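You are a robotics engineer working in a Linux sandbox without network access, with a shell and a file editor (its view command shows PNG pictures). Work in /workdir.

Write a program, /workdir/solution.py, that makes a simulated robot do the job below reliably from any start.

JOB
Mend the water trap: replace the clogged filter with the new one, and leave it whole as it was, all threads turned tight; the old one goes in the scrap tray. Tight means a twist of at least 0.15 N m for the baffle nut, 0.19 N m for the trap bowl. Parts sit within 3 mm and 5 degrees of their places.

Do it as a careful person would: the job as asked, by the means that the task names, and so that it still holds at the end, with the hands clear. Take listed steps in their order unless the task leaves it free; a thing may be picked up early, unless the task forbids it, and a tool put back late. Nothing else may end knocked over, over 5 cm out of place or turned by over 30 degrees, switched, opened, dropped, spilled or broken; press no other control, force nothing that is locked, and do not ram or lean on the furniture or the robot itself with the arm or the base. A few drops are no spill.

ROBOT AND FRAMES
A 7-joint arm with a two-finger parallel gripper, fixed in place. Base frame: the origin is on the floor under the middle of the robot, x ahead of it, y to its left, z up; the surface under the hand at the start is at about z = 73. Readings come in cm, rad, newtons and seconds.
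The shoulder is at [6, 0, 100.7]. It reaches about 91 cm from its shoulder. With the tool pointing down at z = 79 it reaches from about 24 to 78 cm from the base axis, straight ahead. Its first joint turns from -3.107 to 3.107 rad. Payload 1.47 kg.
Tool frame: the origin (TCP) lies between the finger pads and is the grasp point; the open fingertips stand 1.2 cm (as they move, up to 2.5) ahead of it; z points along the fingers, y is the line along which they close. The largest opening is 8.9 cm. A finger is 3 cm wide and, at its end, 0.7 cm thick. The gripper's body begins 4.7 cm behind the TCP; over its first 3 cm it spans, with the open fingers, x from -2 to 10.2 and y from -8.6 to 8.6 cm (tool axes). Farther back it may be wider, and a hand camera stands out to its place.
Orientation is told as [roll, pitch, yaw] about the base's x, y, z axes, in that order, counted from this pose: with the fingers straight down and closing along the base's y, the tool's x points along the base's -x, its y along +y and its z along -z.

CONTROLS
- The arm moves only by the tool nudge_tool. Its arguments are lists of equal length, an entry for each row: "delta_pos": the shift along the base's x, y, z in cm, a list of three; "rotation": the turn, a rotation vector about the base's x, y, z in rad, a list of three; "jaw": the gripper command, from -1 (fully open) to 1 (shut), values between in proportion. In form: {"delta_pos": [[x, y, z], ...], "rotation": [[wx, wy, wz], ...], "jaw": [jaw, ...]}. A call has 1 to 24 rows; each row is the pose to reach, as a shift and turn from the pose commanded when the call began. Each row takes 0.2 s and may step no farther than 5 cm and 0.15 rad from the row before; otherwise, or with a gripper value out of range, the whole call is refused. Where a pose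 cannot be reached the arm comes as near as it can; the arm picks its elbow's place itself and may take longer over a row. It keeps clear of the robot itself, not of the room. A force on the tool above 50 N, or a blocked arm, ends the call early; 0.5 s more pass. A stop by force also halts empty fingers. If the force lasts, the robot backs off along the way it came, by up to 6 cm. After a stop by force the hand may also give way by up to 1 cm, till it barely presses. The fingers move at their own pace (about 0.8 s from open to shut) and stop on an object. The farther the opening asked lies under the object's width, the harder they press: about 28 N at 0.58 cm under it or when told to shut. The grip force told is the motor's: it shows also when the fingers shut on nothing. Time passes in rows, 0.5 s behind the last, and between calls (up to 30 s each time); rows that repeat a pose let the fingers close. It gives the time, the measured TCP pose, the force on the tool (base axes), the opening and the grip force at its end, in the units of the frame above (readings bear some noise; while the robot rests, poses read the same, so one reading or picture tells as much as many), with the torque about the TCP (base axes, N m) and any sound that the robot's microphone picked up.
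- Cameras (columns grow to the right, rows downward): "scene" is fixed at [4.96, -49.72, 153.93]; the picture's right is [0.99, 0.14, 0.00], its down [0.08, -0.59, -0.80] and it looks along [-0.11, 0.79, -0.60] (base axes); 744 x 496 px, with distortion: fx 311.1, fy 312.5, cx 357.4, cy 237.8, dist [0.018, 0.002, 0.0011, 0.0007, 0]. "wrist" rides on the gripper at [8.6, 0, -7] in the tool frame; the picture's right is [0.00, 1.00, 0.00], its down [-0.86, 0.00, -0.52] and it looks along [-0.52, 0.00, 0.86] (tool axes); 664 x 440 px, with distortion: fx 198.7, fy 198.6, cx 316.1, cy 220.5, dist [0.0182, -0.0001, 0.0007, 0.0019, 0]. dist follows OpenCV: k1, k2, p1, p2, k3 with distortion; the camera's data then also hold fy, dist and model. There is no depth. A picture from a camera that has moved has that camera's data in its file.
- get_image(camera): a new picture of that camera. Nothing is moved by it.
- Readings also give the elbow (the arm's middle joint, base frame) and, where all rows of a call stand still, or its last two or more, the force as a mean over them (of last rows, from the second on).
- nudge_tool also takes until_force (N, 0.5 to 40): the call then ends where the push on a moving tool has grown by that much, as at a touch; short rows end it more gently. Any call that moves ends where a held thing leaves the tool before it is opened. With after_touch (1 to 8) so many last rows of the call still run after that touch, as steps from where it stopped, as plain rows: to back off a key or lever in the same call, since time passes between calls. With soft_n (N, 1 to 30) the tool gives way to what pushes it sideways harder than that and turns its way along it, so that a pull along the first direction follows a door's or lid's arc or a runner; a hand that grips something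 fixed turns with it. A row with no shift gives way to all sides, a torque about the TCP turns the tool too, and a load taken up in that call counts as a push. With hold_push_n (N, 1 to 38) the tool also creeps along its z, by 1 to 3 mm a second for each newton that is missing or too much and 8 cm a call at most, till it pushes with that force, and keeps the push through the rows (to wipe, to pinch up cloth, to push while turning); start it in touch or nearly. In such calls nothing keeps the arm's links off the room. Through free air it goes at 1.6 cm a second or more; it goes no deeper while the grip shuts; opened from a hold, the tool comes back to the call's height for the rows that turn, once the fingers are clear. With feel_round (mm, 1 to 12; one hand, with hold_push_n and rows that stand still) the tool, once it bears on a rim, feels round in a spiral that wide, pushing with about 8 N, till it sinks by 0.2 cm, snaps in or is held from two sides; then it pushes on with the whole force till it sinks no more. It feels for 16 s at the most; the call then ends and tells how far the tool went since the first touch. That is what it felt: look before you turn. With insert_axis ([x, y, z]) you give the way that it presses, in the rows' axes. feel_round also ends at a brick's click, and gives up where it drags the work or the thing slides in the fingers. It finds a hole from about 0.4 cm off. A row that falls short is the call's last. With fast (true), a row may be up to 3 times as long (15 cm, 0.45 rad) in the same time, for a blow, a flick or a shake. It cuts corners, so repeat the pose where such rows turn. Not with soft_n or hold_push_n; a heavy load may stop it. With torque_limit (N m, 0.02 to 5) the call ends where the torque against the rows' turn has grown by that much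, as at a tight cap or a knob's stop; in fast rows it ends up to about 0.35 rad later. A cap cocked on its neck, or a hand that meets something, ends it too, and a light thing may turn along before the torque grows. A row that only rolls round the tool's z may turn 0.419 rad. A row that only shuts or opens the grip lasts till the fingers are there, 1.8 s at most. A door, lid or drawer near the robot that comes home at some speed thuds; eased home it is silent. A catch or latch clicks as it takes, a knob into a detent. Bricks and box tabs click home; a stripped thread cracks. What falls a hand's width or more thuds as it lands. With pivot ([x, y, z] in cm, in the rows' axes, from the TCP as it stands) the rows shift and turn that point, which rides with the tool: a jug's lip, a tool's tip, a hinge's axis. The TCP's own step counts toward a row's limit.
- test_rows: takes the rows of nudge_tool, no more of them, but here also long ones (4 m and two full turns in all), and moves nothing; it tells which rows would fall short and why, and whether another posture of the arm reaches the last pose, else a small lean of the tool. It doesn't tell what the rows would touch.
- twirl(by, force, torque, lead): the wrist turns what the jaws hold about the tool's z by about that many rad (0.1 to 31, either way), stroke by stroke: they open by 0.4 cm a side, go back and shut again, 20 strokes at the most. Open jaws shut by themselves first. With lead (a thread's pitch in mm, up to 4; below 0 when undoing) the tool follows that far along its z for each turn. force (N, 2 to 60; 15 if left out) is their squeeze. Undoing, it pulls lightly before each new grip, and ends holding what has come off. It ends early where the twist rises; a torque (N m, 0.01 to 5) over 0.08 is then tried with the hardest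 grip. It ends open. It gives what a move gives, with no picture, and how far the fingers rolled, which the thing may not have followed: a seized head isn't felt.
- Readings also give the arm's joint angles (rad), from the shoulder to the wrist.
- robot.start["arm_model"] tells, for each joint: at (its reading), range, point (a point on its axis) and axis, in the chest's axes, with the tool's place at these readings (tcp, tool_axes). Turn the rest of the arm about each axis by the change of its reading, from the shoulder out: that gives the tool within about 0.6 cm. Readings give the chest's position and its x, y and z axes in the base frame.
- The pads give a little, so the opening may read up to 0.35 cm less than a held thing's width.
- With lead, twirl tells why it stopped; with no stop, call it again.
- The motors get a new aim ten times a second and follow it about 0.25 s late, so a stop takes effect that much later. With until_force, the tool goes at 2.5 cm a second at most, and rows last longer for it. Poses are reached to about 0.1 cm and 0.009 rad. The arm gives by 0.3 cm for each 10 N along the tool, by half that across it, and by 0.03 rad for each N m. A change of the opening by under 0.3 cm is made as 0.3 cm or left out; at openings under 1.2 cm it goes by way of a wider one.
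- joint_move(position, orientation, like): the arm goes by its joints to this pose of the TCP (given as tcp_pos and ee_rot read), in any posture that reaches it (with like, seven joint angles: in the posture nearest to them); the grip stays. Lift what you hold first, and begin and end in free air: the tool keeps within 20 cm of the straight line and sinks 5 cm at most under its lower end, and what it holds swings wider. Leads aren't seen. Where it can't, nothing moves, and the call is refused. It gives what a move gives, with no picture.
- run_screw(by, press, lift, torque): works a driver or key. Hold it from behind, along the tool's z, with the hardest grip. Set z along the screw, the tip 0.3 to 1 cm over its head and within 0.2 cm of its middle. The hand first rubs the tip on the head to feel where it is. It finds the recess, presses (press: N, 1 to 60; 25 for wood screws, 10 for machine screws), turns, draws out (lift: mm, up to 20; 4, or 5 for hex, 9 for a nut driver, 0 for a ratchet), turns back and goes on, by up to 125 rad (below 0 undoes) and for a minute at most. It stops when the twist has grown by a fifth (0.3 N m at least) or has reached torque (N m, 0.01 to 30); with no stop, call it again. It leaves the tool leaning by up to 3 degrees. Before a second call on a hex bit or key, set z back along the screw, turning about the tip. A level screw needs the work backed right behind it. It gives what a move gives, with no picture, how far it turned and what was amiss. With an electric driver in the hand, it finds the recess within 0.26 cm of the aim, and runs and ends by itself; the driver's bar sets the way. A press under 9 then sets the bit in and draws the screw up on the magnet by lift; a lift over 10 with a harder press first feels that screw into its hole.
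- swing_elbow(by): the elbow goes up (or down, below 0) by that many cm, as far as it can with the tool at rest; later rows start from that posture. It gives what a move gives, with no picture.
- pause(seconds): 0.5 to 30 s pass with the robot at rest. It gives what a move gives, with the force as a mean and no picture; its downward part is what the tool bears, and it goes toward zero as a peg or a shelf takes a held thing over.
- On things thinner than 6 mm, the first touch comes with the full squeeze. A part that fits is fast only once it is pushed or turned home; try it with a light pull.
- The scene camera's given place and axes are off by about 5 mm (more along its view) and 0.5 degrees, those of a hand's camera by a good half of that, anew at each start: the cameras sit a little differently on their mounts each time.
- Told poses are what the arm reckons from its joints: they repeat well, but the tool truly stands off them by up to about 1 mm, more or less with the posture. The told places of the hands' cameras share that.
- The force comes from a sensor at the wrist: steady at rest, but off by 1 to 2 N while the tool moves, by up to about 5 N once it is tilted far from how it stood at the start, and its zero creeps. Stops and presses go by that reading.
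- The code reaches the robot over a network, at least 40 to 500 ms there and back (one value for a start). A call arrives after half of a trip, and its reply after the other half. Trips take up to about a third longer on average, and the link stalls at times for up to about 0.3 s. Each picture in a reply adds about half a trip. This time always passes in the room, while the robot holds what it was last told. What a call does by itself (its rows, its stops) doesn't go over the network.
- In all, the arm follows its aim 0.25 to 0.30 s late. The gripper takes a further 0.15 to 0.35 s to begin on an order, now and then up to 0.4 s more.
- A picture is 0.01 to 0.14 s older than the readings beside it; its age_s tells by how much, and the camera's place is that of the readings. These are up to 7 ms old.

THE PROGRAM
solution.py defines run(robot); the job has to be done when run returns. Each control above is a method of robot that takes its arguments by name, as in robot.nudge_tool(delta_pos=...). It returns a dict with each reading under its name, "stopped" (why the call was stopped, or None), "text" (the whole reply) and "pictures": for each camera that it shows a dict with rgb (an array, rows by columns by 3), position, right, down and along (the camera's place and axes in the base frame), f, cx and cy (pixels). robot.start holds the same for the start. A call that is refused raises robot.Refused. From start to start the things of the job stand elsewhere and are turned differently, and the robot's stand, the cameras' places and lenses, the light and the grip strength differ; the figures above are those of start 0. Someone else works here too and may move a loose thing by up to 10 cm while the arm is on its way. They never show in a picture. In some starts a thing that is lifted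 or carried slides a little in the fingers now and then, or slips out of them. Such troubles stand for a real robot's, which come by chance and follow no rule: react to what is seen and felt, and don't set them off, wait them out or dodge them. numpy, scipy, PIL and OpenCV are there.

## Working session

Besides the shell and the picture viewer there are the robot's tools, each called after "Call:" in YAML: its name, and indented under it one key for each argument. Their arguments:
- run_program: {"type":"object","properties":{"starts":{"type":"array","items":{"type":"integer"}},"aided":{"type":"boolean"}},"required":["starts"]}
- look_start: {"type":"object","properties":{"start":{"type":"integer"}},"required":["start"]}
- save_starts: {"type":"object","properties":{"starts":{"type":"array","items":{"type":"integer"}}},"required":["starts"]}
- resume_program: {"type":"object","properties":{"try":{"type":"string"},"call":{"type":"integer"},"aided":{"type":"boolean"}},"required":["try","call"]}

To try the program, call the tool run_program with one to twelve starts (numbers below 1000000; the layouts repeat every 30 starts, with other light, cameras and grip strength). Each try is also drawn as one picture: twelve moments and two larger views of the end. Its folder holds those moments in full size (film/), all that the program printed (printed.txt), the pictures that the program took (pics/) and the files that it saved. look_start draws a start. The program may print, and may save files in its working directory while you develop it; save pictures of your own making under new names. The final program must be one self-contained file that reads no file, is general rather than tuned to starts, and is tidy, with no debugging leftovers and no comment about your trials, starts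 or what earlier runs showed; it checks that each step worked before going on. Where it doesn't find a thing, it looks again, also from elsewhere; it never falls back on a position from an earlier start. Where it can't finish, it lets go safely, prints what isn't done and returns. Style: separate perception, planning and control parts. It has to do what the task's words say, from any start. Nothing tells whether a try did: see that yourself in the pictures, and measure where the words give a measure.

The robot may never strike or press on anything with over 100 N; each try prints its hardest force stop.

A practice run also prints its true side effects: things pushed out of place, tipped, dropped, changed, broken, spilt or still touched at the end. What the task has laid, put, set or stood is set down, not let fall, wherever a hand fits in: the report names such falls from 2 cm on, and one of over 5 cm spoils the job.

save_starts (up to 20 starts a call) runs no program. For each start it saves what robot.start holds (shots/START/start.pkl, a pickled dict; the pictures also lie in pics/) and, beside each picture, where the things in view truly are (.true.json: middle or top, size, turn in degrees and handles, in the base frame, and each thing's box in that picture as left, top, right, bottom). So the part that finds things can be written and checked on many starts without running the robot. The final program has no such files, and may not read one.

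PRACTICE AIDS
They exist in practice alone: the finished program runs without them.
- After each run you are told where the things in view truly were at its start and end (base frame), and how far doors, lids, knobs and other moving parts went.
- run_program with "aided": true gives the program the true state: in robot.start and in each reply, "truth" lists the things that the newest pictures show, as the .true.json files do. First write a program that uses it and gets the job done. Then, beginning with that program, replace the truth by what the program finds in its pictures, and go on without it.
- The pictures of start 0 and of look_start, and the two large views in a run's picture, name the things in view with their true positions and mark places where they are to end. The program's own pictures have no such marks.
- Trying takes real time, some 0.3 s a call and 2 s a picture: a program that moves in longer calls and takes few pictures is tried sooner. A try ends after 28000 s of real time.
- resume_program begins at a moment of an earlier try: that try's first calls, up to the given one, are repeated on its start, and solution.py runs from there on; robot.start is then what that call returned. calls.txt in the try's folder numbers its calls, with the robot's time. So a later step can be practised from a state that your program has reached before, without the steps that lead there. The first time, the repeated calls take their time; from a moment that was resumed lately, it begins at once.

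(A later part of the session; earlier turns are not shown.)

```bash
cd /workdir && cat src/b_percep.py
```

```text
# ======================================================================================
# Perception
# ======================================================================================

# Middle and spread of each colour, as log(green), log(red/green) and log(blue/green), all
# less the table's own values, which takes out the light and the camera's colour cast.
COLOURS = {
    "wood": ((-0.1, 0.0, 0.0), (0.4, 0.045, 0.06)),
    "red": ((-0.6, 0.45, 0.15), (0.6, 0.17, 0.12)),
    "blue": ((-0.6, -0.35, 0.62), (0.6, 0.14, 0.16)),
    "white": ((0.15, -0.13, 0.25), (0.2, 0.05, 0.07)),
    "brass": ((-0.6, 0.15, -0.6), (0.55, 0.13, 0.3)),
    "black": ((-1.2, -0.11, 0.28), (0.55, 0.06, 0.07)),
    "glass": ((-0.6, -0.1, 0.12), (0.25, 0.05, 0.06)),
    "grime": ((-1.1, 0.02, 0.1), (0.3, 0.07, 0.1)),
    "rust": ((-1.9, 0.27, 0.2), (0.3, 0.12, 0.12)),
}
SURE = 0.45   # the least score at which a part counts as seen
CELL = 0.5
GRID = np.stack(np.meshgrid(np.arange(18, 106, CELL), np.arange(-50, 75, CELL), indexing="ij"), -1)


def grid_at(z):
    return np.dstack([GRID, np.full(GRID.shape[:2], z)])


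def distance(xy):
    """How far each cell lies from a place."""
    return np.linalg.norm(GRID - xy[:2], axis=-1)


def cell_of(xy):
    index = np.round((np.asarray(xy)[:2] - GRID[0, 0]) / CELL).astype(int)
    return tuple(np.clip(index, 0, np.array(GRID.shape[:2]) - 1))


def mean_seen(values, least=0.35):
    """Mean over the last axis of what is in view; 0 where too little is."""
    seen = np.isfinite(values).sum(-1)
    return np.nansum(values, -1) / np.maximum(seen, least * values.shape[-1])


@dataclass
class Camera:
    """What the pictures have taught about a camera: how it sits, and how the table looks to it."""
    mount: np.ndarray = field(default_factory=lambda: np.zeros(6))
    table: np.ndarray = field(default_factory=lambda: np.array([5.0, 0.13, -0.25]))


class View:
    """A picture with its camera. What is out of view or behind the hand reads as NaN."""

    def __init__(self, picture, camera, hand=()):
        self.picture = picture
        self.mount = camera.mount
        self.told_axes = np.array([picture[key] for key in ("right", "down", "along")], float)
        rgb = cv2.GaussianBlur(picture["rgb"].astype(np.float32), (0, 0), 0.8) + 2 + self.gaps(hand)[..., None]

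        log = np.log(rgb)
        tone = np.dstack([log[..., 1], log[..., 0] - log[..., 1], log[..., 2] - log[..., 1]])
        table = self.read(tone, self.project(grid_at(TABLE)[16:100:2, 60:200:2])).reshape(-1, 3)
        table = table[np.isfinite(table[:, 0])]
        if len(table) > 800:
            camera.table = np.median(table[table[:, 2] <= np.percentile(table[:, 2], 70)], 0)
        tone -= np.float32(camera.table)
        fits = {name: np.exp(-0.5 * (((tone - np.float32(mid)) / np.float32(spread)) ** 2).sum(-1))
                for name, (mid, spread) in COLOURS.items()}
        total = sum(fits.values()) + 1e-3
        self.colours = {name: fit / total for name, fit in fits.items()}

        light = cv2.blur(rgb.mean(-1), (3, 3))[..., None] + 25
        du, dv = (cv2.Sobel(rgb, -1, *d, scale=1 / 8) / light for d in ((1, 0), (0, 1)))
        self.edges = np.dstack([(du * du).mean(-1), (du * dv).mean(-1), (dv * dv).mean(-1)])

    @property
    def origin(self):
        return np.array(self.picture["position"]) + self.mount[:3] @ self.told_axes

    def project(self, points):
        axes = Rotation.from_rotvec(self.mount[3:]).as_matrix() @ self.told_axes
        local = (points - self.origin) @ axes.T
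        depth = np.maximum(local[..., 2], 0.25 * np.linalg.norm(local, axis=-1))
        x, y = local[..., 0] / depth, local[..., 1] / depth
        k1, k2, p1, p2, _ = self.picture.get("dist", (0,) * 5)
        r2 = x * x + y * y
        radial = 1 + k1 * r2 + k2 * r2 * r2
        u = x * radial + 2 * p1 * x * y + p2 * (r2 + 2 * x * x)
        v = y * radial + 2 * p2 * x * y + p1 * (r2 + 2 * y * y)
        f = self.picture["f"]
        return np.stack([self.picture["cx"] + f * u,
                         self.picture["cy"] + self.picture.get("fy", f) * v], -1)

    def gaps(self, pieces):
        """An image that is NaN where these convex pieces are, and 0 elsewhere."""
        gaps = np.zeros(self.picture["rgb"].shape[:2], np.float32)
        for piece in pieces:
            cv2.fillConvexPoly(gaps, cv2.convexHull(self.project(piece).astype(np.int32)), np.nan)
        return gaps

    def without(self, pieces):
        view, gaps = copy(self), self.gaps(pieces)
        view.colours = {name: share + gaps for name, share in self.colours.items()}
        view.edges = self.edges + gaps[..., None]
        return view

    @staticmethod
    def read(image, pixels):
        return cv2.remap(image, pixels.astype(np.float32), None, cv2.INTER_LINEAR,
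                         borderValue=(np.nan,) * 4)

    def contrast(self, pixels, normals):
        """How strongly the picture changes along these normals."""
        uu, uv, vv = np.moveaxis(self.read(self.edges, pixels), -1, 0)
        nu, nv = normals.T
        return np.sqrt(np.abs(uu * nu * nu + 2 * uv * nu * nv + vv * nv * nv))

    def colour(self, names):
        return sum(self.colours[name] for name in names)

    def from_above(self, names, z):
        """How much of these colours lies over each cell of the table, at height z."""
        return self.read(self.colour(names), self.project(grid_at(z)))


def outline(view, part, pose, count=60):
    """The part's edges as this view sees them: points, and the normals of their pictures.

    The first `count` points are the silhouette, with the normals pointing outward.
    """
    cloud = circles(part, pose, part.profile, 48).reshape(-1, 3)
    pixels = view.project(cloud).astype(np.float32)
    hull = cv2.convexHull(pixels, returnPoints=False)[:, 0]
    hull = np.append(hull, hull[0])
    run = np.append(0, np.cumsum(np.linalg.norm(np.diff(pixels[hull], axis=0), axis=1)))
    stops = np.linspace(0, run[-1], count, endpoint=False)
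    loops = [np.stack([np.interp(stops, run, cloud[hull, k]) for k in range(3)], -1)]
    eye = (view.origin - pose.centre) @ pose.axis + part.height / 2
    for radius, height, side in part.rings:
        if side * (eye - height) >= 0:
            points = max(8, int(0.5 * count * radius / part.radius))
            loops.append(circles(part, pose, [(radius, height)], points)[0])
    along = np.vstack([view.project(np.roll(loop, -1, 0)) - view.project(np.roll(loop, 1, 0))
                       for loop in loops])
    return np.vstack(loops), unit(along[:, ::-1] * [1, -1] + 1e-9), count


def match(view, part, pose, shifts, sharp=False):
    """How well the picture shows the part at each of these shifts from the pose."""
    points, normals, count = outline(view, part, pose)
    pixels = view.project(points + shifts[:, None])
    edge = mean_seen(np.sqrt(view.contrast(pixels, normals) / 0.1))
    if sharp:
        return edge
    per_cm = view.picture["f"] / np.linalg.norm(pose.centre - view.origin)
    step = normals[:count] * max(1.5, 0.4 * per_cm)
    colour = view.colour(part.colours)
    inside = view.read(colour, pixels[:, :count] - step)
    outside = view.read(colour, pixels[:, :count] + step)
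    score = edge * mean_seen(inside * (1 - outside))
    return score * (0.2 + 1.2 * brass_share(view, part, pose, shifts)) if part.brass else score


def brass_share(view, part, pose, shifts):
    """How much of what should show as brass does so; about a half if none of it faces the camera."""
    rings = circles(part, pose, part.brass, 12)
    facing = (unit(rings - rings.mean(1, keepdims=True)) * unit(view.origin - rings)).sum(-1)
    points, weights = rings.reshape(-1, 3), facing.clip(0).ravel() ** 2
    brass = view.read(view.colours["brass"], view.project(points + shifts[:, None]))
    return (np.nan_to_num(brass) @ weights + 0.05) / (np.isfinite(brass) @ weights + 0.1)


def fit(view, part, pose, reach=1.0, ways=np.eye(3)[:2]):
    """Shift the pose along the given ways, by up to about reach, to where it fits best."""
    ticks = np.linspace(-1, 1, 9)
    steps = np.stack(np.meshgrid(*[ticks] * len(ways)), -1).reshape(-1, len(ways)) @ ways
    grain = np.linalg.norm(pose.centre - view.origin) / view.picture["f"]
    while reach > 0.3 * grain:
        shifts = steps * reach
        best = np.argmax(match(view, part, pose, shifts, sharp=reach < 2.5 * grain))
        pose = Pose(pose.centre + shifts[best], pose.axis)
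        reach /= 3
    return replace(pose, score=float(match(view, part, pose, np.zeros((1, 3)))[0]))


def edge_points(view, part, pose, reach):
    """Points of the part's outline, the normals of their pictures, and the nearest real edges."""
    points, normals, _ = outline(view, part, pose, 120)
    pixels, offsets = view.project(points), np.linspace(-reach, reach, 25)[:, None]
    strength = np.nan_to_num(view.contrast(pixels + offsets[..., None] * normals, normals))
    found = (strength.max(0) > 0.03) & (np.abs(strength.argmax(0) - 12) < 11)
    weights = strength[:, found] ** 6
    offset = (weights * offsets).sum(0) / weights.sum(0)
    return points[found] - pose.centre, normals[found], pixels[found] + offset[:, None] * normals[found]


def calibrate(views, part, pose):
    """Fit the hand camera's mount, which the views share, and the place of a standing part.

    As the views are taken at several turns of the hand, the two can be told apart.
    """
    mount = views[0].mount
    doubt = np.array([0.3, 0.3, 0.5, 0.006, 0.006, 0.006])
    for reach in (1.0, 0.3, 0.0, 0.0):
        edges = [edge_points(view, part, fit(view, part, pose, reach, np.eye(3)), 2.0) for view in views]

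        def misses(x):
            mount[:] = x[2:]
            centre = np.append(x[:2], pose.centre[2])
            return np.concatenate([((view.project(points + centre) - pixels) * normals).sum(-1) / 3
                                   for view, (points, normals, pixels) in zip(views, edges)] + [x[2:] / doubt])

        best = least_squares(misses, np.append(pose.centre[:2], mount), x_scale=[0.3, 0.3, *doubt],
                             loss="soft_l1", f_scale=0.5).x
        mount[:] = best[2:]
        pose = Pose(np.append(best[:2], pose.centre[2]))
    return replace(pose, score=min(fit(view, part, pose, 0.0).score for view in views))


def merged(views, names, z):
    """The views' mean of these colours over each cell; 0 where no view sees the cell."""
    return mean_seen(np.dstack([view.from_above(names, z) for view in views]), 1e-3)


def blobs(views, part, z, allowed, count):
    """The likeliest places for a patch of the part's colours and size at height z."""
    share = merged(views, part.colours, z).astype(np.float32)
    size = 0.8 * part.radius / CELL
    share = cv2.GaussianBlur(share, (0, 0), size)
    xx, xy, yy = (cv2.Sobel(share, -1, *order, scale=size ** 2 / 4) for order in ((2, 0), (1, 1), (0, 2)))
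    peak = -(xx + yy) / 2 - np.hypot((xx - yy) / 2, xy)   # the lesser curvature, which edges lack
    top = (peak == cv2.dilate(peak, np.ones((7, 7)))) & (peak > 0.03) & allowed
    return GRID[top][np.argsort(-peak[top])[:count]]


def postures(part, xy, floor):
    """The ways that a part may rest at a place."""
    axes = [end * UP for end in part.ends]
    for angle in np.arange(0, np.pi * (2 if part in (BOWL, NUT) else 1), np.pi / 12):
        axes.append(np.cos(part.droop) * heading(angle) - np.sin(part.droop) * UP)
    return [resting(part, xy, floor, axis) for axis in axes]


def refine(view, part, pose, reach):
    """Fit the place of a resting part and, if it lies on its side, the way it points."""
    best = fit(view, part, pose, reach)
    for step in (0.16, 0.08, 0.04) if pose.quarters == 1 else ():
        axes = Rotation.from_euler("z", [[-step], [0.0], [step]]).apply(best.axis)
        tries = [fit(view, part, Pose(best.centre, axis), 0.3) for axis in axes]
        best = max(tries, key=lambda p: p.score + match(view, part, p, np.zeros((1, 3)), sharp=True)[0])
    return best


def slots(view, pose, height):
    """The dark streaks round the guard's near side at a height: their strength and their turn."""
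    rings = circles(GUARD, pose, [(GUARD.radius, height + up) for up in (-0.25, 0.0, 0.25)], 180)
    out = unit(rings[1] - rings[1].mean(0))
    to_eye = view.origin - rings[1]
    facing = (out * unit(to_eye - np.outer(to_eye @ pose.axis, pose.axis))).sum(-1) > 0.45
    blue = np.log(view.picture["rgb"][..., 2].astype(np.float32) + 8) + 0 * view.edges[..., 0]
    light = view.read(blue, view.project(rings)).mean(0)
    dark = np.nan_to_num(np.minimum(np.roll(light, 5), np.roll(light, -5)) - light).clip(0) * facing
    return dark.max(), np.angle(np.sum(dark ** 2 * np.exp(1j * SLOTS * direction(out.T)))) / SLOTS


def read_slots(views, pose):
    """Tell the guard's top from its foot, as its slots lie nearer the top, and read their turn."""
    top, foot = (sum(slots(view, pose, height)[0] for view in views) for height in (5.6, 1.6))
    spin = max(slots(view, pose, GUARD.height / 2) for view in views)[1]
    return replace(pose, axis=pose.axis if top >= foot else -pose.axis, spin=spin)


def identify(views, part, guesses, expected=None):
    """The pose near the guesses that best explains the views; where two show it, both have a say."""
    spot = guesses[0].centre[None, None]
    views = [view for view in views if np.isfinite(view.read(view.edges, view.project(spot))).all()]
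    tries = [(fit(view, part, pose, 1.5), view) for view in views for pose in guesses]
    tries.sort(key=lambda pair: -pair[0].score)
    found = [replace(guesses[0], score=0.0)]
    for pose, view in tries[:3] + [(expected, view) for view in views if expected]:
        pose = refine(view, part, pose, 0.6)
        others = [fit(other, part, pose, 0.6).score for other in views if other is not view]
        found.append(replace(pose, score=np.sqrt(pose.score * max(others, default=pose.score))))
    best = max(found, key=lambda p: p.score * (1.2 if expected and alike(part, p, expected) else 1.0))
    return read_slots(views, best) if part is GUARD and views else best


def alike(part, pose, other):
    along = pose.axis @ other.axis
    return (abs(along) if part.reversible else along) > 0.97 and np.linalg.norm(pose.centre - other.centre) < 1.0


def search(views, part, floors):
    """The part's best pose, or None if nothing has its colours.

    floors tells for each cell how high a part would rest there, or NaN where none can be.
    """
    places = blobs(views, part, np.nanmin(floors) + 0.6 * part.height, np.isfinite(floors), 5)
    found = [identify(views, part, postures(part, xy, floors[cell_of(xy)])) for xy in places]
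    found = [pose for pose in found if np.isfinite(floors[cell_of(pose.centre)])]
    return max(found, key=lambda pose: pose.score, default=None)


def best_board(layer, weight, yaws, bonus=0.0):
    """Where, and at which turn, a pattern weight(along, across) fits a map of the table best."""
    ticks = np.arange(-26, 26.1, CELL)
    x, y = np.meshgrid(ticks, ticks, indexing="ij")
    boards = []
    for yaw in yaws:
        kernel = weight(x * np.cos(yaw) + y * np.sin(yaw), y * np.cos(yaw) - x * np.sin(yaw))
        reply = cv2.filter2D(layer, -1, kernel / kernel[kernel > 0].sum(), borderType=cv2.BORDER_CONSTANT)
        cell = np.unravel_index(np.argmax(reply + bonus), reply.shape)
        boards.append(((reply + bonus)[cell], Board(GRID[cell], yaw, reply[cell])))
    return max(boards, key=lambda pair: pair[0])[1]


def find_tray(views):
    """The red tray, with its long side along its x, or None."""
    def weight(x, y):
        out = np.maximum(np.abs(x) - TRAY_SIZE[0] / 2, np.abs(y) - TRAY_SIZE[1] / 2)
        return np.clip(-out / CELL, -1, 1) * (np.abs(out) < 1.8)

    tray = best_board(merged(views, ("red",), TABLE + 0.8 * TRAY_SIZE[2]), weight, np.arange(0, np.pi, 0.08))
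    return tray if tray.score > 0.4 else None


def find_leaflet(views):
    """The middle of the leaflet's lower edge, with its x toward its back, or None."""
    def weight(x, y):
        half = LEAFLET_SIZE[0] / 2
        beside = (np.abs(y) > half + 1) & (np.abs(y) < half + 4) & (x > 0)
        return np.clip(x / CELL, -1, 1) * (np.abs(x) < 2) * ((np.abs(y) < half) * 1.0 - beside)

    layer = merged(views, ("white",), TABLE) - merged(views, ("wood",), TABLE)
    leaflet = best_board(layer, weight, np.arange(-0.8, 0.81, 0.04), bonus=-0.025 * np.abs(GRID[..., 0] - 65))
    return leaflet if leaflet.score > 0.9 else None


def find_cradle(views, xy):
    """The trap's cradle, whose turn shows by the brass ports on its two sides."""
    ports = merged(views, ("brass",), TABLE + 2.9) ** 3 * (np.abs(distance(xy) - 4.2) < 0.9)
    round_ = direction(np.moveaxis(GRID - xy, -1, 0))
    return Board(xy, np.angle(np.sum(ports * np.exp(2j * round_))) / 2 - QUARTER)


def is_bare(view, xy, radius):
    """Whether all that shows of the table round a place is wood."""
    wood = view.from_above(("wood",), TABLE)[distance(xy) < radius]
    return np.count_nonzero(wood < 0.3) * CELL ** 2 < 3.0


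def bare_table(views):
    """For each cell, how far the table is seen to be bare all round it."""
    wood = np.nan_to_num(np.dstack([view.from_above(("wood",), TABLE) for view in views])).max(-1)
    bare = cv2.medianBlur((wood > 0.5).astype(np.uint8), 3)
    return CELL * distance_transform_edt(np.pad(bare, 1))[1:-1, 1:-1]
```

Call:
run_program:
  starts: [73,78,108,120,97,75,61,62,64,66,85,89]
  aided: true

```text
start 73: the program ran to its end; ended at 909 s after 538 calls; force stops 0; side effects: none; picture: runs/033_start73/film.png
truly, at the start (base frame, cm): new filter middle [80.2, 4.2, 74.7], turned -10.0 degrees; baffle nut middle [69.0, 5.0, 83.3], turned -90.0 degrees; trap bowl middle [69.0, 5.0, 82.8], turned -90.0 degrees; bowl guard middle [69.0, 5.0, 81.0], turned -90.0 degrees; scrap tray top [51.2, 5.0, 73.4], turned -90.0 degrees; scrap tray middle [51.2, 5.0, 74.1], turned -90.0 degrees
truly, at the end (base frame, cm): new filter middle [69.1, 5.0, 80.9], turned -63.0 degrees; baffle nut middle [69.0, 5.0, 83.3], turned -14.0 degrees; trap bowl middle [69.0, 5.0, 82.8], turned 49.0 degrees; bowl guard middle [69.0, 5.0, 81.0], turned -89.0 degrees; clogged filter middle [51.6, 5.0, 75.1], turned -25.0 degrees; scrap tray top [51.2, 5.0, 73.4], turned -90.0 degrees; scrap tray middle [51.2, 5.0, 74.1], turned -90.0 degrees
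443 slide new filter [-0.75 -0.31 -1.16] tilt 0 tcp [47.06, 19.13, 85.77]
443 trouble: the new filter slipped out of the fingers
END done: check the scrap tray 908.9 calls 538 cpu 27

start 78: the program ran to its end; ended at 969 s after 499 calls; force stops 0; side effects: none; picture: runs/033_start78/film.png
truly, at the start (base frame, cm): new filter middle [59.3, 30.6, 74.7], turned -4.0 degrees; baffle nut middle [69.0, 30.0, 83.3], turned -90.0 degrees; trap bowl middle [69.0, 30.0, 82.8], turned -90.0 degrees; bowl guard middle [69.0, 30.0, 81.0], turned -90.0 degrees; clogged filter middle [69.0, 30.0, 80.9], turned -90.0 degrees; scrap tray top [51.2, 30.0, 73.4], turned -90.0 degrees
truly, at the end (base frame, cm): new filter middle [69.1, 30.0, 80.9], turned -43.0 degrees; baffle nut middle [69.0, 30.0, 83.3], turned 7.0 degrees; trap bowl middle [69.0, 30.0, 82.8], turned -88.0 degrees; bowl guard middle [69.0, 30.0, 81.0], turned -86.0 degrees; clogged filter middle [51.4, 30.1, 75.1], turned -43.0 degrees; scrap tray top [51.2, 30.0, 73.4], turned -90.0 degrees; scrap tray middle [51.2, 30.0, 74.1], turned -90.0 degrees
448 slide clogged filter [0.15 0.17 0.02] tilt 0 tcp [55.43, 30.7, 88.08]
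END done: check the scrap tray 969.0 calls 499 cpu 22

start 108: the program ran to its end; ended at 848 s after 505 calls; force stops 0; side effects: none; picture: runs/033_start108/film.png
truly, at the start (base frame, cm): new filter middle [59.3, 30.6, 74.7], turned -4.0 degrees; baffle nut middle [69.0, 30.0, 83.3], turned -90.0 degrees; trap bowl middle [69.0, 30.0, 82.8], turned -90.0 degrees; bowl guard middle [69.0, 30.0, 81.0], turned -90.0 degrees; clogged filter middle [69.0, 30.0, 80.9], turned -90.0 degrees; scrap tray top [51.2, 30.0, 73.4], turned -90.0 degrees
truly, at the end (base frame, cm): new filter middle [69.0, 30.1, 80.9], turned -52.0 degrees; baffle nut middle [69.0, 30.0, 83.3], turned 10.0 degrees; trap bowl middle [69.0, 30.0, 82.8], turned -88.0 degrees; bowl guard middle [69.0, 30.0, 81.0], turned -88.0 degrees; clogged filter middle [51.6, 30.0, 75.1], turned -44.0 degrees; scrap tray top [51.2, 30.0, 73.4], turned -90.0 degrees; scrap tray middle [51.2, 30.0, 74.1], turned -90.0 degrees
356 slide baffle nut [ 0.21  0.22 -1.08] tilt 0 tcp [49.03, 44.5, 76.98]
356 trouble: the baffle nut slipped out of the fingers
END done: check the scrap tray 848.3 calls 505 cpu 24

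start 120: the program ran to its end; ended at 825 s after 476 calls; force stops 0; side effects: none; picture: runs/033_start120/film.png
truly, at the start (base frame, cm): new filter middle [59.4, 29.6, 74.7], turned 138.0 degrees; baffle nut middle [69.0, 25.0, 83.3], turned -90.0 degrees; trap bowl middle [69.0, 25.0, 82.8], turned -90.0 degrees; bowl guard middle [69.0, 25.0, 81.0], turned -90.0 degrees; scrap tray top [55.9, 20.7, 73.4], turned 99.0 degrees
truly, at the end (base frame, cm): new filter middle [69.0, 25.1, 80.9], turned 148.0 degrees; baffle nut middle [69.0, 25.0, 83.3], turned 7.0 degrees; trap bowl middle [69.0, 25.0, 82.8], turned -88.0 degrees; bowl guard middle [69.0, 25.0, 81.0], turned -89.0 degrees; clogged filter middle [55.6, 21.0, 75.1], turned -35.0 degrees; scrap tray top [55.9, 20.7, 73.4], turned 99.0 degrees; scrap tray middle [55.9, 20.7, 74.1], turned 99.0 degrees
END done: check the scrap tray 825.3 calls 476 cpu 22

start 97: the program ran to its end; ended at 739 s after 378 calls; force stops 5, the hardest at 77 N; side effects: none; picture: runs/033_start97/film.png
truly, at the start (base frame, cm): new filter middle [82.2, 17.2, 74.7], turned -49.0 degrees; baffle nut middle [69.0, 20.0, 83.3], turned -90.0 degrees; trap bowl middle [69.0, 20.0, 82.8], turned -90.0 degrees; bowl guard middle [69.0, 20.0, 81.0], turned -90.0 degrees; clogged filter middle [69.0, 20.0, 80.9], turned -90.0 degrees; scrap tray top [52.7, 23.1, 73.4], turned -43.0 degrees
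truly, at the end (base frame, cm): new filter middle [90.0, 14.8, 74.7], turned -47.0 degrees; baffle nut middle [54.9, 38.1, 73.7], turned -29.0 degrees; trap bowl middle [45.0, 10.5, 77.8], turned -146.0 degrees; bowl guard middle [59.5, 9.1, 76.6], turned -96.0 degrees; clogged filter middle [52.6, 23.1, 75.1], turned -131.0 degrees; scrap tray top [52.7, 23.1, 73.4], turned -43.0 degrees; water trap leaflet middle [78.2, -11.2, 86.3], turned -77.0 degrees; scrap tray middle [52.7, 23.1, 74.1], turned -43.0 degrees
465 MOVED new filter [82.2, 17.2, 74.7] -> [90.0, 14.8, 74.7] tilt 0 tcp [81.49, 17.55, 80.68] ['approach']
501 ['approach'] stopped in row 6: the force on the tool passed its limit at 73 N (the readings are from after the stop); the commanded pose is now the measured one []
501 trouble: the hand met something
518 ['sight_on_trap.newfilter'] None ['out of reach, approached as far as the arm can: row 4 (row 4: joint 1 at its end (1 is at the shoulder); short by 0.7 cm and 0.0 rad)']
541 ['find.newfilter'] None ['out of reach, approached as far as the arm can: row 11 (row 11: joint 1 at its end (1 is at the shoulder); short by 0.8 cm and 0.017 rad)']
542 ['find.newfilter'] None ['out of reach, approached as far as the arm can: row 1 (row 1: joint 1 at its end (1 is at the shoulder); short by 0.5 cm and 0.017 rad)']
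546 ['find.newfilter'] None ['out of reach, approached as far as the arm can: row 2 (row 2: joint 1 at its end (1 is at the shoulder); short by 0.8 cm and 0.0 rad)']
547 ['find.newfilter'] None ['out of reach, approached as far as the arm can: row 1 (row 1: joint 1 at its end (1 is at the shoulder); short by 0.5 cm and 0.0 rad)']
563 ['approach'] stopped in row 6: the force on the tool passed its limit at 77 N (the readings are from after the stop); the commanded pose is now the measured one []
END stopped: giving up on the new filter. No 738.6 calls 378 cpu 35

start 75: the program ran to its end; ended at 954 s after 515 calls; force stops 0; side effects: none; picture: runs/033_start75/film.png
truly, at the start (base frame, cm): new filter middle [54.7, 16.9, 74.7], turned -97.0 degrees; baffle nut middle [64.0, 20.0, 83.3], turned -90.0 degrees; trap bowl middle [64.0, 20.0, 82.8], turned -90.0 degrees; bowl guard middle [64.0, 20.0, 81.0], turned -90.0 degrees; scrap tray top [46.2, 20.0, 73.4], turned -90.0 degrees; scrap tray middle [46.2, 20.0, 74.1], turned -90.0 degrees
truly, at the end (base frame, cm): new filter middle [64.0, 20.0, 80.9], turned -138.0 degrees; baffle nut middle [64.0, 20.0, 83.3], turned -1.0 degrees; trap bowl middle [64.0, 20.0, 82.8], turned -88.0 degrees; bowl guard middle [64.0, 20.0, 81.0], turned -85.0 degrees; clogged filter middle [46.6, 20.0, 75.1], turned -41.0 degrees; scrap tray top [46.2, 20.0, 73.4], turned -90.0 degrees; scrap tray middle [46.2, 20.0, 74.1], turned -90.0 degrees
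455 slide new filter [ 0.03 -0.   -0.41] tilt 1 tcp [64.13, 20.07, 88.87]
469 ['lower_onto_trap.newfilter'] stopped in row 4: it sank and bears again, or is held from two sides; the commanded pose is now the measured one ['the tool went since the first touch: [-0.14, -0.16, 0.0]']
END done: check the scrap tray 953.8 calls 515 cpu 24

start 61: the program ran to its end; ended at 1018 s after 533 calls; force stops 0; side effects: none; picture: runs/033_start61/film.png
truly, at the start (base frame, cm): new filter middle [59.6, 20.5, 74.7], turned -55.0 degrees; baffle nut middle [69.0, 25.0, 83.3], turned -90.0 degrees; trap bowl middle [69.0, 25.0, 82.8], turned -90.0 degrees; bowl guard middle [69.0, 25.0, 81.0], turned -90.0 degrees; scrap tray top [51.2, 25.0, 73.4], turned -90.0 degrees
truly, at the end (base frame, cm): new filter middle [69.0, 25.0, 80.9], turned -81.0 degrees; baffle nut middle [69.0, 25.0, 83.3], turned 5.0 degrees; trap bowl middle [69.0, 25.0, 82.8], turned -98.0 degrees; bowl guard middle [69.0, 25.0, 81.0], turned -88.0 degrees; clogged filter middle [51.0, 25.0, 75.1], turned -47.0 degrees; scrap tray top [51.2, 25.0, 73.4], turned -90.0 degrees; scrap tray middle [51.2, 25.0, 74.1], turned -90.0 degrees
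713 slide trap bowl [-0.25  0.02  0.1 ] tilt 5 tcp [68.84, 25.04, 84.34]
763 trouble: the trap bowl does not take its thread
779 MOVED trap bowl [52.5, 10.7, 78.0] -> [52.6, 10.3, 77.8] tilt 0 tcp [52.57, 10.52, 78.79] ['put_down']
984 ['lower_onto_trap.bowlguard'] None []
END done: check the scrap tray 1018.2 calls 533 cpu 28

start 62: the program ran to its end; ended at 883 s after 489 calls; force stops 0; side effects: none; picture: runs/033_start62/film.png
truly, at the start (base frame, cm): new filter middle [53.8, 28.9, 74.7], turned -94.0 degrees; baffle nut middle [64.0, 25.0, 83.3], turned -90.0 degrees; trap bowl middle [64.0, 25.0, 82.8], turned -90.0 degrees; bowl guard middle [64.0, 25.0, 81.0], turned -90.0 degrees; clogged filter middle [64.0, 25.0, 80.9], turned -90.0 degrees; scrap tray top [46.2, 25.0, 73.4], turned -90.0 degrees
truly, at the end (base frame, cm): new filter middle [64.0, 25.1, 80.9], turned -156.0 degrees; baffle nut middle [64.0, 25.0, 83.3], turned 44.0 degrees; trap bowl middle [64.0, 25.0, 82.8], turned -87.0 degrees; bowl guard middle [64.0, 25.0, 81.0], turned -88.0 degrees; clogged filter middle [46.5, 25.1, 75.1], turned -45.0 degrees; scrap tray top [46.2, 25.0, 73.4], turned -90.0 degrees; scrap tray middle [46.2, 25.0, 74.1], turned -90.0 degrees
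370 slide baffle nut [  6.47  -0.93 -10.63] tilt 0 tcp [54.16, 38.15, 86.49]
370 trouble: the baffle nut slipped out of the fingers
END done: check the scrap tray 882.8 calls 489 cpu 27

start 64: the program ran to its end; ended at 976 s after 577 calls; force stops 0; side effects: none; picture: runs/033_start64/film.png
truly, at the start (base frame, cm): new filter middle [54.5, 24.2, 74.7], turned 123.0 degrees; baffle nut middle [64.0, 25.0, 83.3], turned -90.0 degrees; trap bowl middle [64.0, 25.0, 82.8], turned -90.0 degrees; bowl guard middle [64.0, 25.0, 81.0], turned -90.0 degrees; clogged filter middle [64.0, 25.0, 80.9], turned -90.0 degrees; scrap tray top [45.1, 21.9, 73.4], turned 93.0 degrees; scrap tray middle [45.1, 21.9, 74.1], turned 93.0 degrees
truly, at the end (base frame, cm): new filter middle [64.0, 25.1, 80.9], turned 120.0 degrees; baffle nut middle [64.0, 25.0, 83.3], turned 1.0 degrees; trap bowl middle [64.0, 25.0, 82.8], turned -87.0 degrees; bowl guard middle [64.0, 25.0, 81.0], turned -91.0 degrees; clogged filter middle [45.2, 21.9, 75.1], turned -48.0 degrees; scrap tray top [45.1, 21.9, 73.4], turned 93.0 degrees; scrap tray middle [45.1, 21.9, 74.1], turned 93.0 degrees
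906 MOVED bowl guard [60.5, 10.8, 76.6] -> [55.3, 17.7, 76.6] tilt 0 tcp [60.45, 10.9, 83.38] ['approach']
END done: check the scrap tray 976.0 calls 577 cpu 26

start 66: the program ran to its end; ended at 925 s after 496 calls; force stops 0; side effects: none; picture: runs/033_start66/film.png
truly, at the start (base frame, cm): new filter middle [77.9, 9.5, 74.7], turned -60.0 degrees; baffle nut middle [69.0, 5.0, 83.3], turned -90.0 degrees; trap bowl middle [69.0, 5.0, 82.8], turned -90.0 degrees; bowl guard middle [69.0, 5.0, 81.0], turned -90.0 degrees; clogged filter middle [69.0, 5.0, 80.9], turned -90.0 degrees; scrap tray top [58.2, 6.9, 73.4], turned 95.0 degrees
truly, at the end (base frame, cm): new filter middle [68.9, 5.0, 80.9], turned -108.0 degrees; baffle nut middle [69.0, 5.0, 83.3], turned -12.0 degrees; trap bowl middle [69.0, 5.0, 82.8], turned -83.0 degrees; bowl guard middle [69.0, 5.0, 81.0], turned -90.0 degrees; clogged filter middle [58.0, 7.0, 75.1], turned -23.0 degrees; scrap tray top [58.2, 6.9, 73.4], turned 95.0 degrees; scrap tray middle [58.2, 6.9, 74.1], turned 95.0 degrees
488 ['lower_onto_trap.newfilter'] None ['the tool went since the first touch: [-0.11, 0.01, -0.12]']
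892 ['lower_onto_trap.bowlguard'] None ['the tool went since the first touch: [-0.17, 0.01, -7.89]']
END done: check the scrap tray 925.3 calls 496 cpu 24

start 85: the program ran to its end; ended at 846 s after 509 calls; force stops 0; side effects: none; picture: runs/033_start85/film.png
truly, at the start (base frame, cm): new filter middle [71.6, 15.5, 74.7], turned 60.0 degrees; baffle nut middle [64.0, 20.0, 83.3], turned -90.0 degrees; trap bowl middle [64.0, 20.0, 82.8], turned -90.0 degrees; bowl guard middle [64.0, 20.0, 81.0], turned -90.0 degrees; clogged filter middle [64.0, 20.0, 80.9], turned -90.0 degrees; scrap tray top [47.1, 22.0, 73.4], turned -73.0 degrees; scrap tray middle [47.1, 22.0, 74.1], turned -73.0 degrees
truly, at the end (base frame, cm): new filter middle [64.0, 20.1, 80.9], turned -4.0 degrees; baffle nut middle [64.0, 20.0, 83.3], turned 3.0 degrees; trap bowl middle [64.0, 20.0, 82.8], turned -89.0 degrees; bowl guard middle [64.0, 20.0, 81.0], turned -88.0 degrees; clogged filter middle [47.0, 22.0, 75.1], turned -21.0 degrees; scrap tray top [47.1, 22.0, 73.4], turned -73.0 degrees; scrap tray middle [47.1, 22.0, 74.1], turned -73.0 degrees
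66 has_slid bowl guard [ 0.   -0.    2.04]
376 trouble: the clogged filter slipped out of the fingers
END done: check the scrap tray 845.9 calls 509 cpu 22

start 89: the program ran to its end; ended at 1678 s after 1036 calls; force stops 0; side effects: none; picture: runs/033_start89/film.png
truly, at the start (base frame, cm): new filter middle [80.1, -0.4, 74.7], turned 143.0 degrees; baffle nut middle [69.0, -5.0, 83.3], turned -90.0 degrees; trap bowl middle [69.0, -5.0, 82.8], turned -90.0 degrees; bowl guard middle [69.0, -5.0, 81.0], turned -90.0 degrees; scrap tray top [51.2, -5.0, 73.4], turned -90.0 degrees; scrap tray middle [51.2, -5.0, 74.1], turned -90.0 degrees
truly, at the end (base frame, cm): new filter middle [69.1, -5.0, 80.9], turned 85.0 degrees; baffle nut middle [69.0, -5.0, 83.3], turned 70.0 degrees; trap bowl middle [69.0, -5.0, 82.8], turned -86.0 degrees; bowl guard middle [69.0, -5.0, 81.0], turned -89.0 degrees; clogged filter middle [51.0, -5.0, 75.1], turned -154.0 degrees; scrap tray top [51.2, -5.0, 73.4], turned -90.0 degrees; scrap tray middle [51.2, -5.0, 74.1], turned -90.0 degrees
946 trouble: the baffle nut does not get tight
1190 trouble: the baffle nut does not come off its thread
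1499 slide trap bowl [-0.11 -0.05 -0.21] tilt 0 tcp [69.02, -4.91, 84.44]
END done: check the scrap tray 1677.9 calls 1036 cpu 24
```

```bash
cd /workdir && awk '$1>=440 && $1<=570' runs/033_start97/log.txt | cut -c1-260
```

```text
 441.5      225 nudge 2  [52.57, 23.04, 77.27] [0.005, -1.899] F [-0.35, 0.72, 0.7] M -0.01 o 4.17 q7 -0.744  
 442.9      226 nudge 3  [52.51, 23.0, 83.13] [-0.002, -1.899] F [-0.3, 0.4, 0.2] M -0.01 o 4.17 q7 -0.745  
 442.9 >>> sight.cloggedfilter call 226
 442.9    = sight True [52.5  23.03 75.1 ] [0. 0. 1.] 1.03 err [-0.1  -0.07  0.  ]
 442.9 >> scrapped.cloggedfilter call 227
 447.9      228 nudge 18  [52.45, 23.02, 90.02] [0.0, 0.063] F [-0.3, 0.7, 0.5] M -0.01 o 4.17 q7 -2.665  
 447.9 >>> find_tray call 229
 447.9    = Board(xy=array([52.5, 23. ]), yaw=np.float64(2.4), score=np.float64(0.7674180874202927)) {'name': 'scrap tray', 'centre': [52.7, 23.1, 74.1], 'size': [10.0, 8.0, 2.2], 'yaw': -43.0, 'tilt': 0, 'foot_top_z': [73.0, 75.2]}
 447.9 >>> sight.cloggedfilter call 229
 447.9    = sight True [52.52 23.08 75.1 ] [0. 0. 1.] 1.06 err [-0.08 -0.02  0.  ]
 447.9    = scrapped True
 447.9 done: put the clogged filter in the scrap tray
 447.9 > refit.newfilter call 230
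 447.9 >> get.newfilter call 230
 447.9 >>> make_room.newfilter call 230
 447.9 >>> pick_up.newfilter call 231
 451.0      232 nudge 2  [52.46, 23.02, 90.03] [0.0, 0.061] F [-0.46, 0.6, 0.6] M -0.01 o 4.17 q7 -2.663  
 451.0 >>>> approach call 233
 453.1      234 nudge 2  [52.49, 23.01, 91.56] [-0.002, 0.061] F [-0.6, 0.7, 0.3] M -0.02 o 4.17 q7 -2.672  
 458.7      235 nudge 24  [74.37, 18.75, 91.57] [0.371, -2.763] F [-0.7, 0.3, 0.6] M -0.04 o 4.17 q7 -0.244  
 461.3      236 nudge 9  [81.65, 17.35, 91.59] [0.504, 2.573] F [-0.8, 0.2, 0.3] M -0.01 o 4.17 q7 0.873  
 463.0      237 nudge 4  [81.58, 17.42, 83.48] [0.503, 2.576] F [-0.7, 0.0, 0.7] M 0.0 o 4.17 q7 0.913  
 463.0 >>>>> sight.newfilter call 237
 463.0    = sight True [81.99 17.18 74.7 ] [0. 0. 1.] 0.4 err [-0.21 -0.02  0.  ]
 464.9      239 nudge 2  [81.49, 17.55, 80.68] [0.499, 2.58] F [-0.5, 0.2, 0.6] M -0.02 o 4.17 q7 0.92  
 464.9 ## MOVED new filter [82.2, 17.2, 74.7] -> [90.0, 14.8, 74.7] tilt 0 tcp [81.49, 17.55, 80.68] ['approach']
 464.9 >>>>> sight.newfilter call 239
 464.9 >>>>>> find.newfilter call 240
 468.1      241 nudge 5  [81.52, 17.48, 91.3] [0.497, 2.58] F [-0.4, 0.2, -0.1] M -0.03 o 4.17 q7 0.871  
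 469.4      242 nudge 2  [81.49, 17.61, 93.38] [0.497, 2.58] F [-0.2, 0.5, 0.2] M -0.05 o 4.17 q7 0.864  
 471.6      243 nudge 7  [64.41, 13.47, 93.27] [0.499, 2.579] F [-0.6, 0.1, 0.2] M -0.01 o 4.17 q7 1.033  
 477.2      244 nudge 24  [65.11, 10.6, 93.28] [0.04, -0.951] F [-0.8, 0.8, 0.1] M -0.02 o 4.17 q7 -2.086  
 478.6      245 nudge 3  [65.12, 10.41, 93.26] [-0.002, -0.731] F [-0.7, 0.9, 0.7] M -0.02 o 4.17 q7 -2.265  
 480.4      246 nudge 5  [74.15, 11.95, 93.35] [-0.005, -0.724] F [-0.6, 0.5, 0.5] M -0.02 o 4.17 q7 -2.265  
 481.8      247 nudge 2  [74.19, 12.03, 91.37] [0.007, -0.723] F [-0.7, 0.9, 0.5] M -0.01 o 4.17 q7 -2.267  
 483.6      249 nudge 2  [74.23, 12.02, 93.44] [0.005, -0.724] F [-0.5, 0.5, 0.2] M -0.01 o 4.17 q7 -2.264  
 485.4      250 nudge 5  [65.0, 10.42, 93.37] [0.003, -0.726] F [-0.6, 0.7, 1.1] M -0.01 o 4.17 q7 -2.283  
 489.0      251 nudge 14  [65.16, 10.32, 93.39] [0.005, -2.225] F [-0.4, 0.5, 0.3] M -0.02 o 4.17 q7 -0.859  
 490.4      252 nudge 3  [70.23, 11.33, 93.32] [0.0, -2.231] F [-0.9, 0.9, 0.7] M -0.01 o 4.17 q7 -0.848  
 491.6      253 nudge 2  [70.18, 11.3, 91.41] [0.0, -2.222] F [-0.8, 0.9, 0.5] M -0.01 o 4.17 q7 -0.859  
 491.6    = find None [90.19 14.72 74.7 ] [0. 0. 1.] 1.25 err [ 0.19 -0.08  0.  ]
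 491.6    = sight False [90.19 14.72 74.7 ] [0. 0. 1.] 1.25 err [ 0.19 -0.08  0.  ]
 491.6 >>>> approach call 255
 495.5      256 nudge 6  [70.23, 11.26, 103.78] [0.0, -2.222] F [-0.4, 0.5, 0.4] M -0.01 o 4.17 q7 -0.822  
 499.1      257 nudge 14  [89.21, 15.01, 103.78] [0.946, 2.845] F [-1.4, 0.3, 0.4] M -0.01 o 4.17 q7 0.581  
 501.0      258 nudge 8  [89.39, 15.22, 96.56] [0.951, 2.986] F [-1.3, 1.0, 1.2] M -0.07 o 4.17 q7 0.616 in row 6: the force on the tool passed its limit at  
 501.0 ## ['approach'] stopped in row 6: the force on the tool passed its limit at 73 N (the readings are from after the stop); the commanded pose is now the measured one []
 501.0 ## trouble: the hand met something
 501.0 > recover.newfilter call 258
 502.8      259 nudge 2  [89.49, 15.25, 96.85] [0.974, 2.932] F [-0.64, 0.5, 0.48] M -0.06 o 4.17 q7 0.632  
 505.5      260 pause 0 {'seconds': 2.0} [89.49, 15.25, 96.85] [0.974, 2.934] F [-0.73, 0.45, 0.35] M -0.08 o 4.17 q7 0.632  
 505.5 >> sight_on_trap.newfilter call 260
 508.0      261 nudge 4  [89.56, 15.19, 103.75] [0.972, 2.936] F [-0.9, 0.6, 0.0] M -0.08 o 4.17 q7 0.494  
 510.9      262 nudge 10  [65.02, 10.82, 103.73] [0.979, 2.936] F [-0.6, 0.4, 0.0] M -0.06 o 4.17 q7 0.504  
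 516.0      263 nudge 21  [63.13, 18.28, 103.89] [-0.002, -1.262] F [-1.1, 0.7, 0.8] M -0.02 o 4.17 q7 -1.276  
 517.9      264 nudge 4  [68.45, 19.67, 103.73] [0.0, -1.262] F [-0.5, 0.7, 0.5] M -0.02 o 4.17 q7 -1.267  ['out of reach, approached as far as the arm can: row 4 (row 4: joint 1 at its end (1 is at the shoulder); short by 0.7 cm and 0.0 rad)']
 517.9 ## ['sight_on_trap.newfilter'] None ['out of reach, approached as far as the arm can: row 4 (row 4: joint 1 at its end (1 is at the shoulder); short by 0.7 cm and 0.0 rad)']
 519.9      265 nudge 6  [68.88, 20.06, 91.34] [-0.001, -1.269] F [-0.9, 1.1, 0.4] M -0.01 o 4.17 q7 -1.101  
 519.9    = sight_on_trap Pose(centre=array([68.95, 19.99, 81.38]), axis=array([0., 0., 1.]), score=0.11123182055195026, spin=0.0)
 523.2      267 nudge 10  [73.66, 12.23, 95.05] [0.001, -0.22] F [-1.0, 0.4, 0.3] M -0.02 o 4.17 q7 -2.447  
 523.2 >> find.newfilter call 268
 526.5      269 nudge 6  [69.75, 7.24, 91.41] [-0.002, -0.786] F [-0.5, 0.7, 0.7] M -0.02 o 4.17 q7 -1.726  
 530.7      271 nudge 14  [70.82, 7.28, 91.42] [0.0, -2.285] F [-0.6, 0.9, 0.7] M -0.02 o 4.17 q7 -0.274  
 536.9      273 nudge 21  [48.91, 20.02, 102.03] [0.0, 0.031] F [-0.4, 0.4, 0.5] M -0.03 o 4.17 q7 -1.96  
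 541.2      275 nudge 11  [74.11, 12.09, 95.43] [0.003, -0.708] F [-0.7, 0.6, 0.6] M -0.03 o 4.17 q7 -2.021  ['out of reach, approached as far as the arm can: row 11 (row 11: joint 1 at its end (1 is at the shoulder); short by 0.8 cm and 0.017 rad)']
 541.2 ## ['find.newfilter'] None ['out of reach, approached as far as the arm can: row 11 (row 11: joint 1 at its end (1 is at the shoulder); short by 0.8 cm and 0.017 rad)']
 542.2      276 nudge 2  [74.28, 12.04, 95.43] [0.002, -0.711] F [-0.4, 0.6, 0.8] M -0.03 o 4.17 q7 -2.039  ['out of reach, approached as far as the arm can: row 1 (row 1: joint 1 at its end (1 is at the shoulder); short by 0.5 cm and 0.017 rad)']
 542.2 ## ['find.newfilter'] None ['out of reach, approached as far as the arm can: row 1 (row 1: joint 1 at its end (1 is at the shoulder); short by 0.5 cm and 0.017 rad)']
 543.7      277 nudge 3  [74.94, 12.03, 91.38] [0.0, -0.73] F [-0.8, 0.7, 0.4] M -0.02 o 4.17 q7 -1.962  
 545.6      279 nudge 3  [74.83, 11.97, 94.13] [-0.002, -0.732] F [-0.5, 0.9, 0.7] M -0.02 o 4.17 q7 -2.021  ['out of reach, approached as far as the arm can: row 2 (row 2: joint 1 at its end (1 is at the shoulder); short by 0.8 cm and 0.0 rad)']
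 545.6 ## ['find.newfilter'] None ['out of reach, approached as far as the arm can: row 2 (row 2: joint 1 at its end (1 is at the shoulder); short by 0.8 cm and 0.0 rad)']
 546.7      280 nudge 2  [74.74, 11.85, 94.51] [-0.012, -0.735] F [-0.7, 0.2, 0.3] M -0.03 o 4.17 q7 -2.002  ['out of reach, approached as far as the arm can: row 1 (row 1: joint 1 at its end (1 is at the shoulder); short by 0.5 cm and 0.0 rad)']
 546.7 ## ['find.newfilter'] None ['out of reach, approached as far as the arm can: row 1 (row 1: joint 1 at its end (1 is at the shoulder); short by 0.5 cm and 0.0 rad)']
 550.3      281 nudge 14  [70.07, 11.17, 95.45] [0.002, -2.22] F [-0.4, 0.7, 0.7] M -0.02 o 4.17 q7 -0.291  
 551.7      282 nudge 3  [69.99, 11.18, 91.33] [0.005, -2.229] F [-0.7, 1.1, 0.6] M -0.02 o 4.17 q7 -0.253  
 551.7    = find None [90.03 14.64 74.7 ] [0. 0. 1.] 1.18 err [ 0.03 -0.16  0.  ]
 551.7 > refit.newfilter call 283
 551.7 >> get.newfilter call 283
 551.7 >>> make_room.newfilter call 283
 551.7 >>> pick_up.newfilter call 284
 554.5      285 nudge 2  [70.0, 11.16, 91.36] [0.005, -2.229] F [-0.61, 0.86, 0.75] M -0.02 o 4.17 q7 -0.253  
 554.5 >>>> approach call 286
 557.3      287 nudge 6  [70.01, 11.15, 104.24] [0.002, -2.229] F [-0.5, 0.9, 0.9] M -0.03 o 4.17 q7 -0.429  
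 561.1      288 nudge 14  [89.01, 14.92, 104.19] [0.951, 2.834] F [-0.8, 0.5, 0.9] M -0.08 o 4.17 q7 1.119  
 563.0      289 nudge 8  [88.73, 15.03, 96.63] [0.898, 3.009] F [-0.9, 1.8, 3.4] M -0.14 o 4.17 q7 1.112 in row 6: the force on the tool passed its limit at  
 563.0 ## ['approach'] stopped in row 6: the force on the tool passed its limit at 77 N (the readings are from after the stop); the commanded pose is now the measured one []
 563.0 ## trouble: the hand met something
 563.0 > recover.newfilter call 289
 564.9      290 nudge 2  [89.18, 14.92, 97.14] [0.955, 2.909] F [-0.81, 0.35, 1.46] M -0.01 o 4.2 q7 1.216  
 567.7      291 pause 0 {'seconds': 2.0} [89.18, 14.93, 97.14] [0.957, 2.909] F [-0.88, 0.23, 1.17] M -0.01 o 4.2 q7 1.216  
 567.7 >> sight_on_trap.newfilter call 291
```

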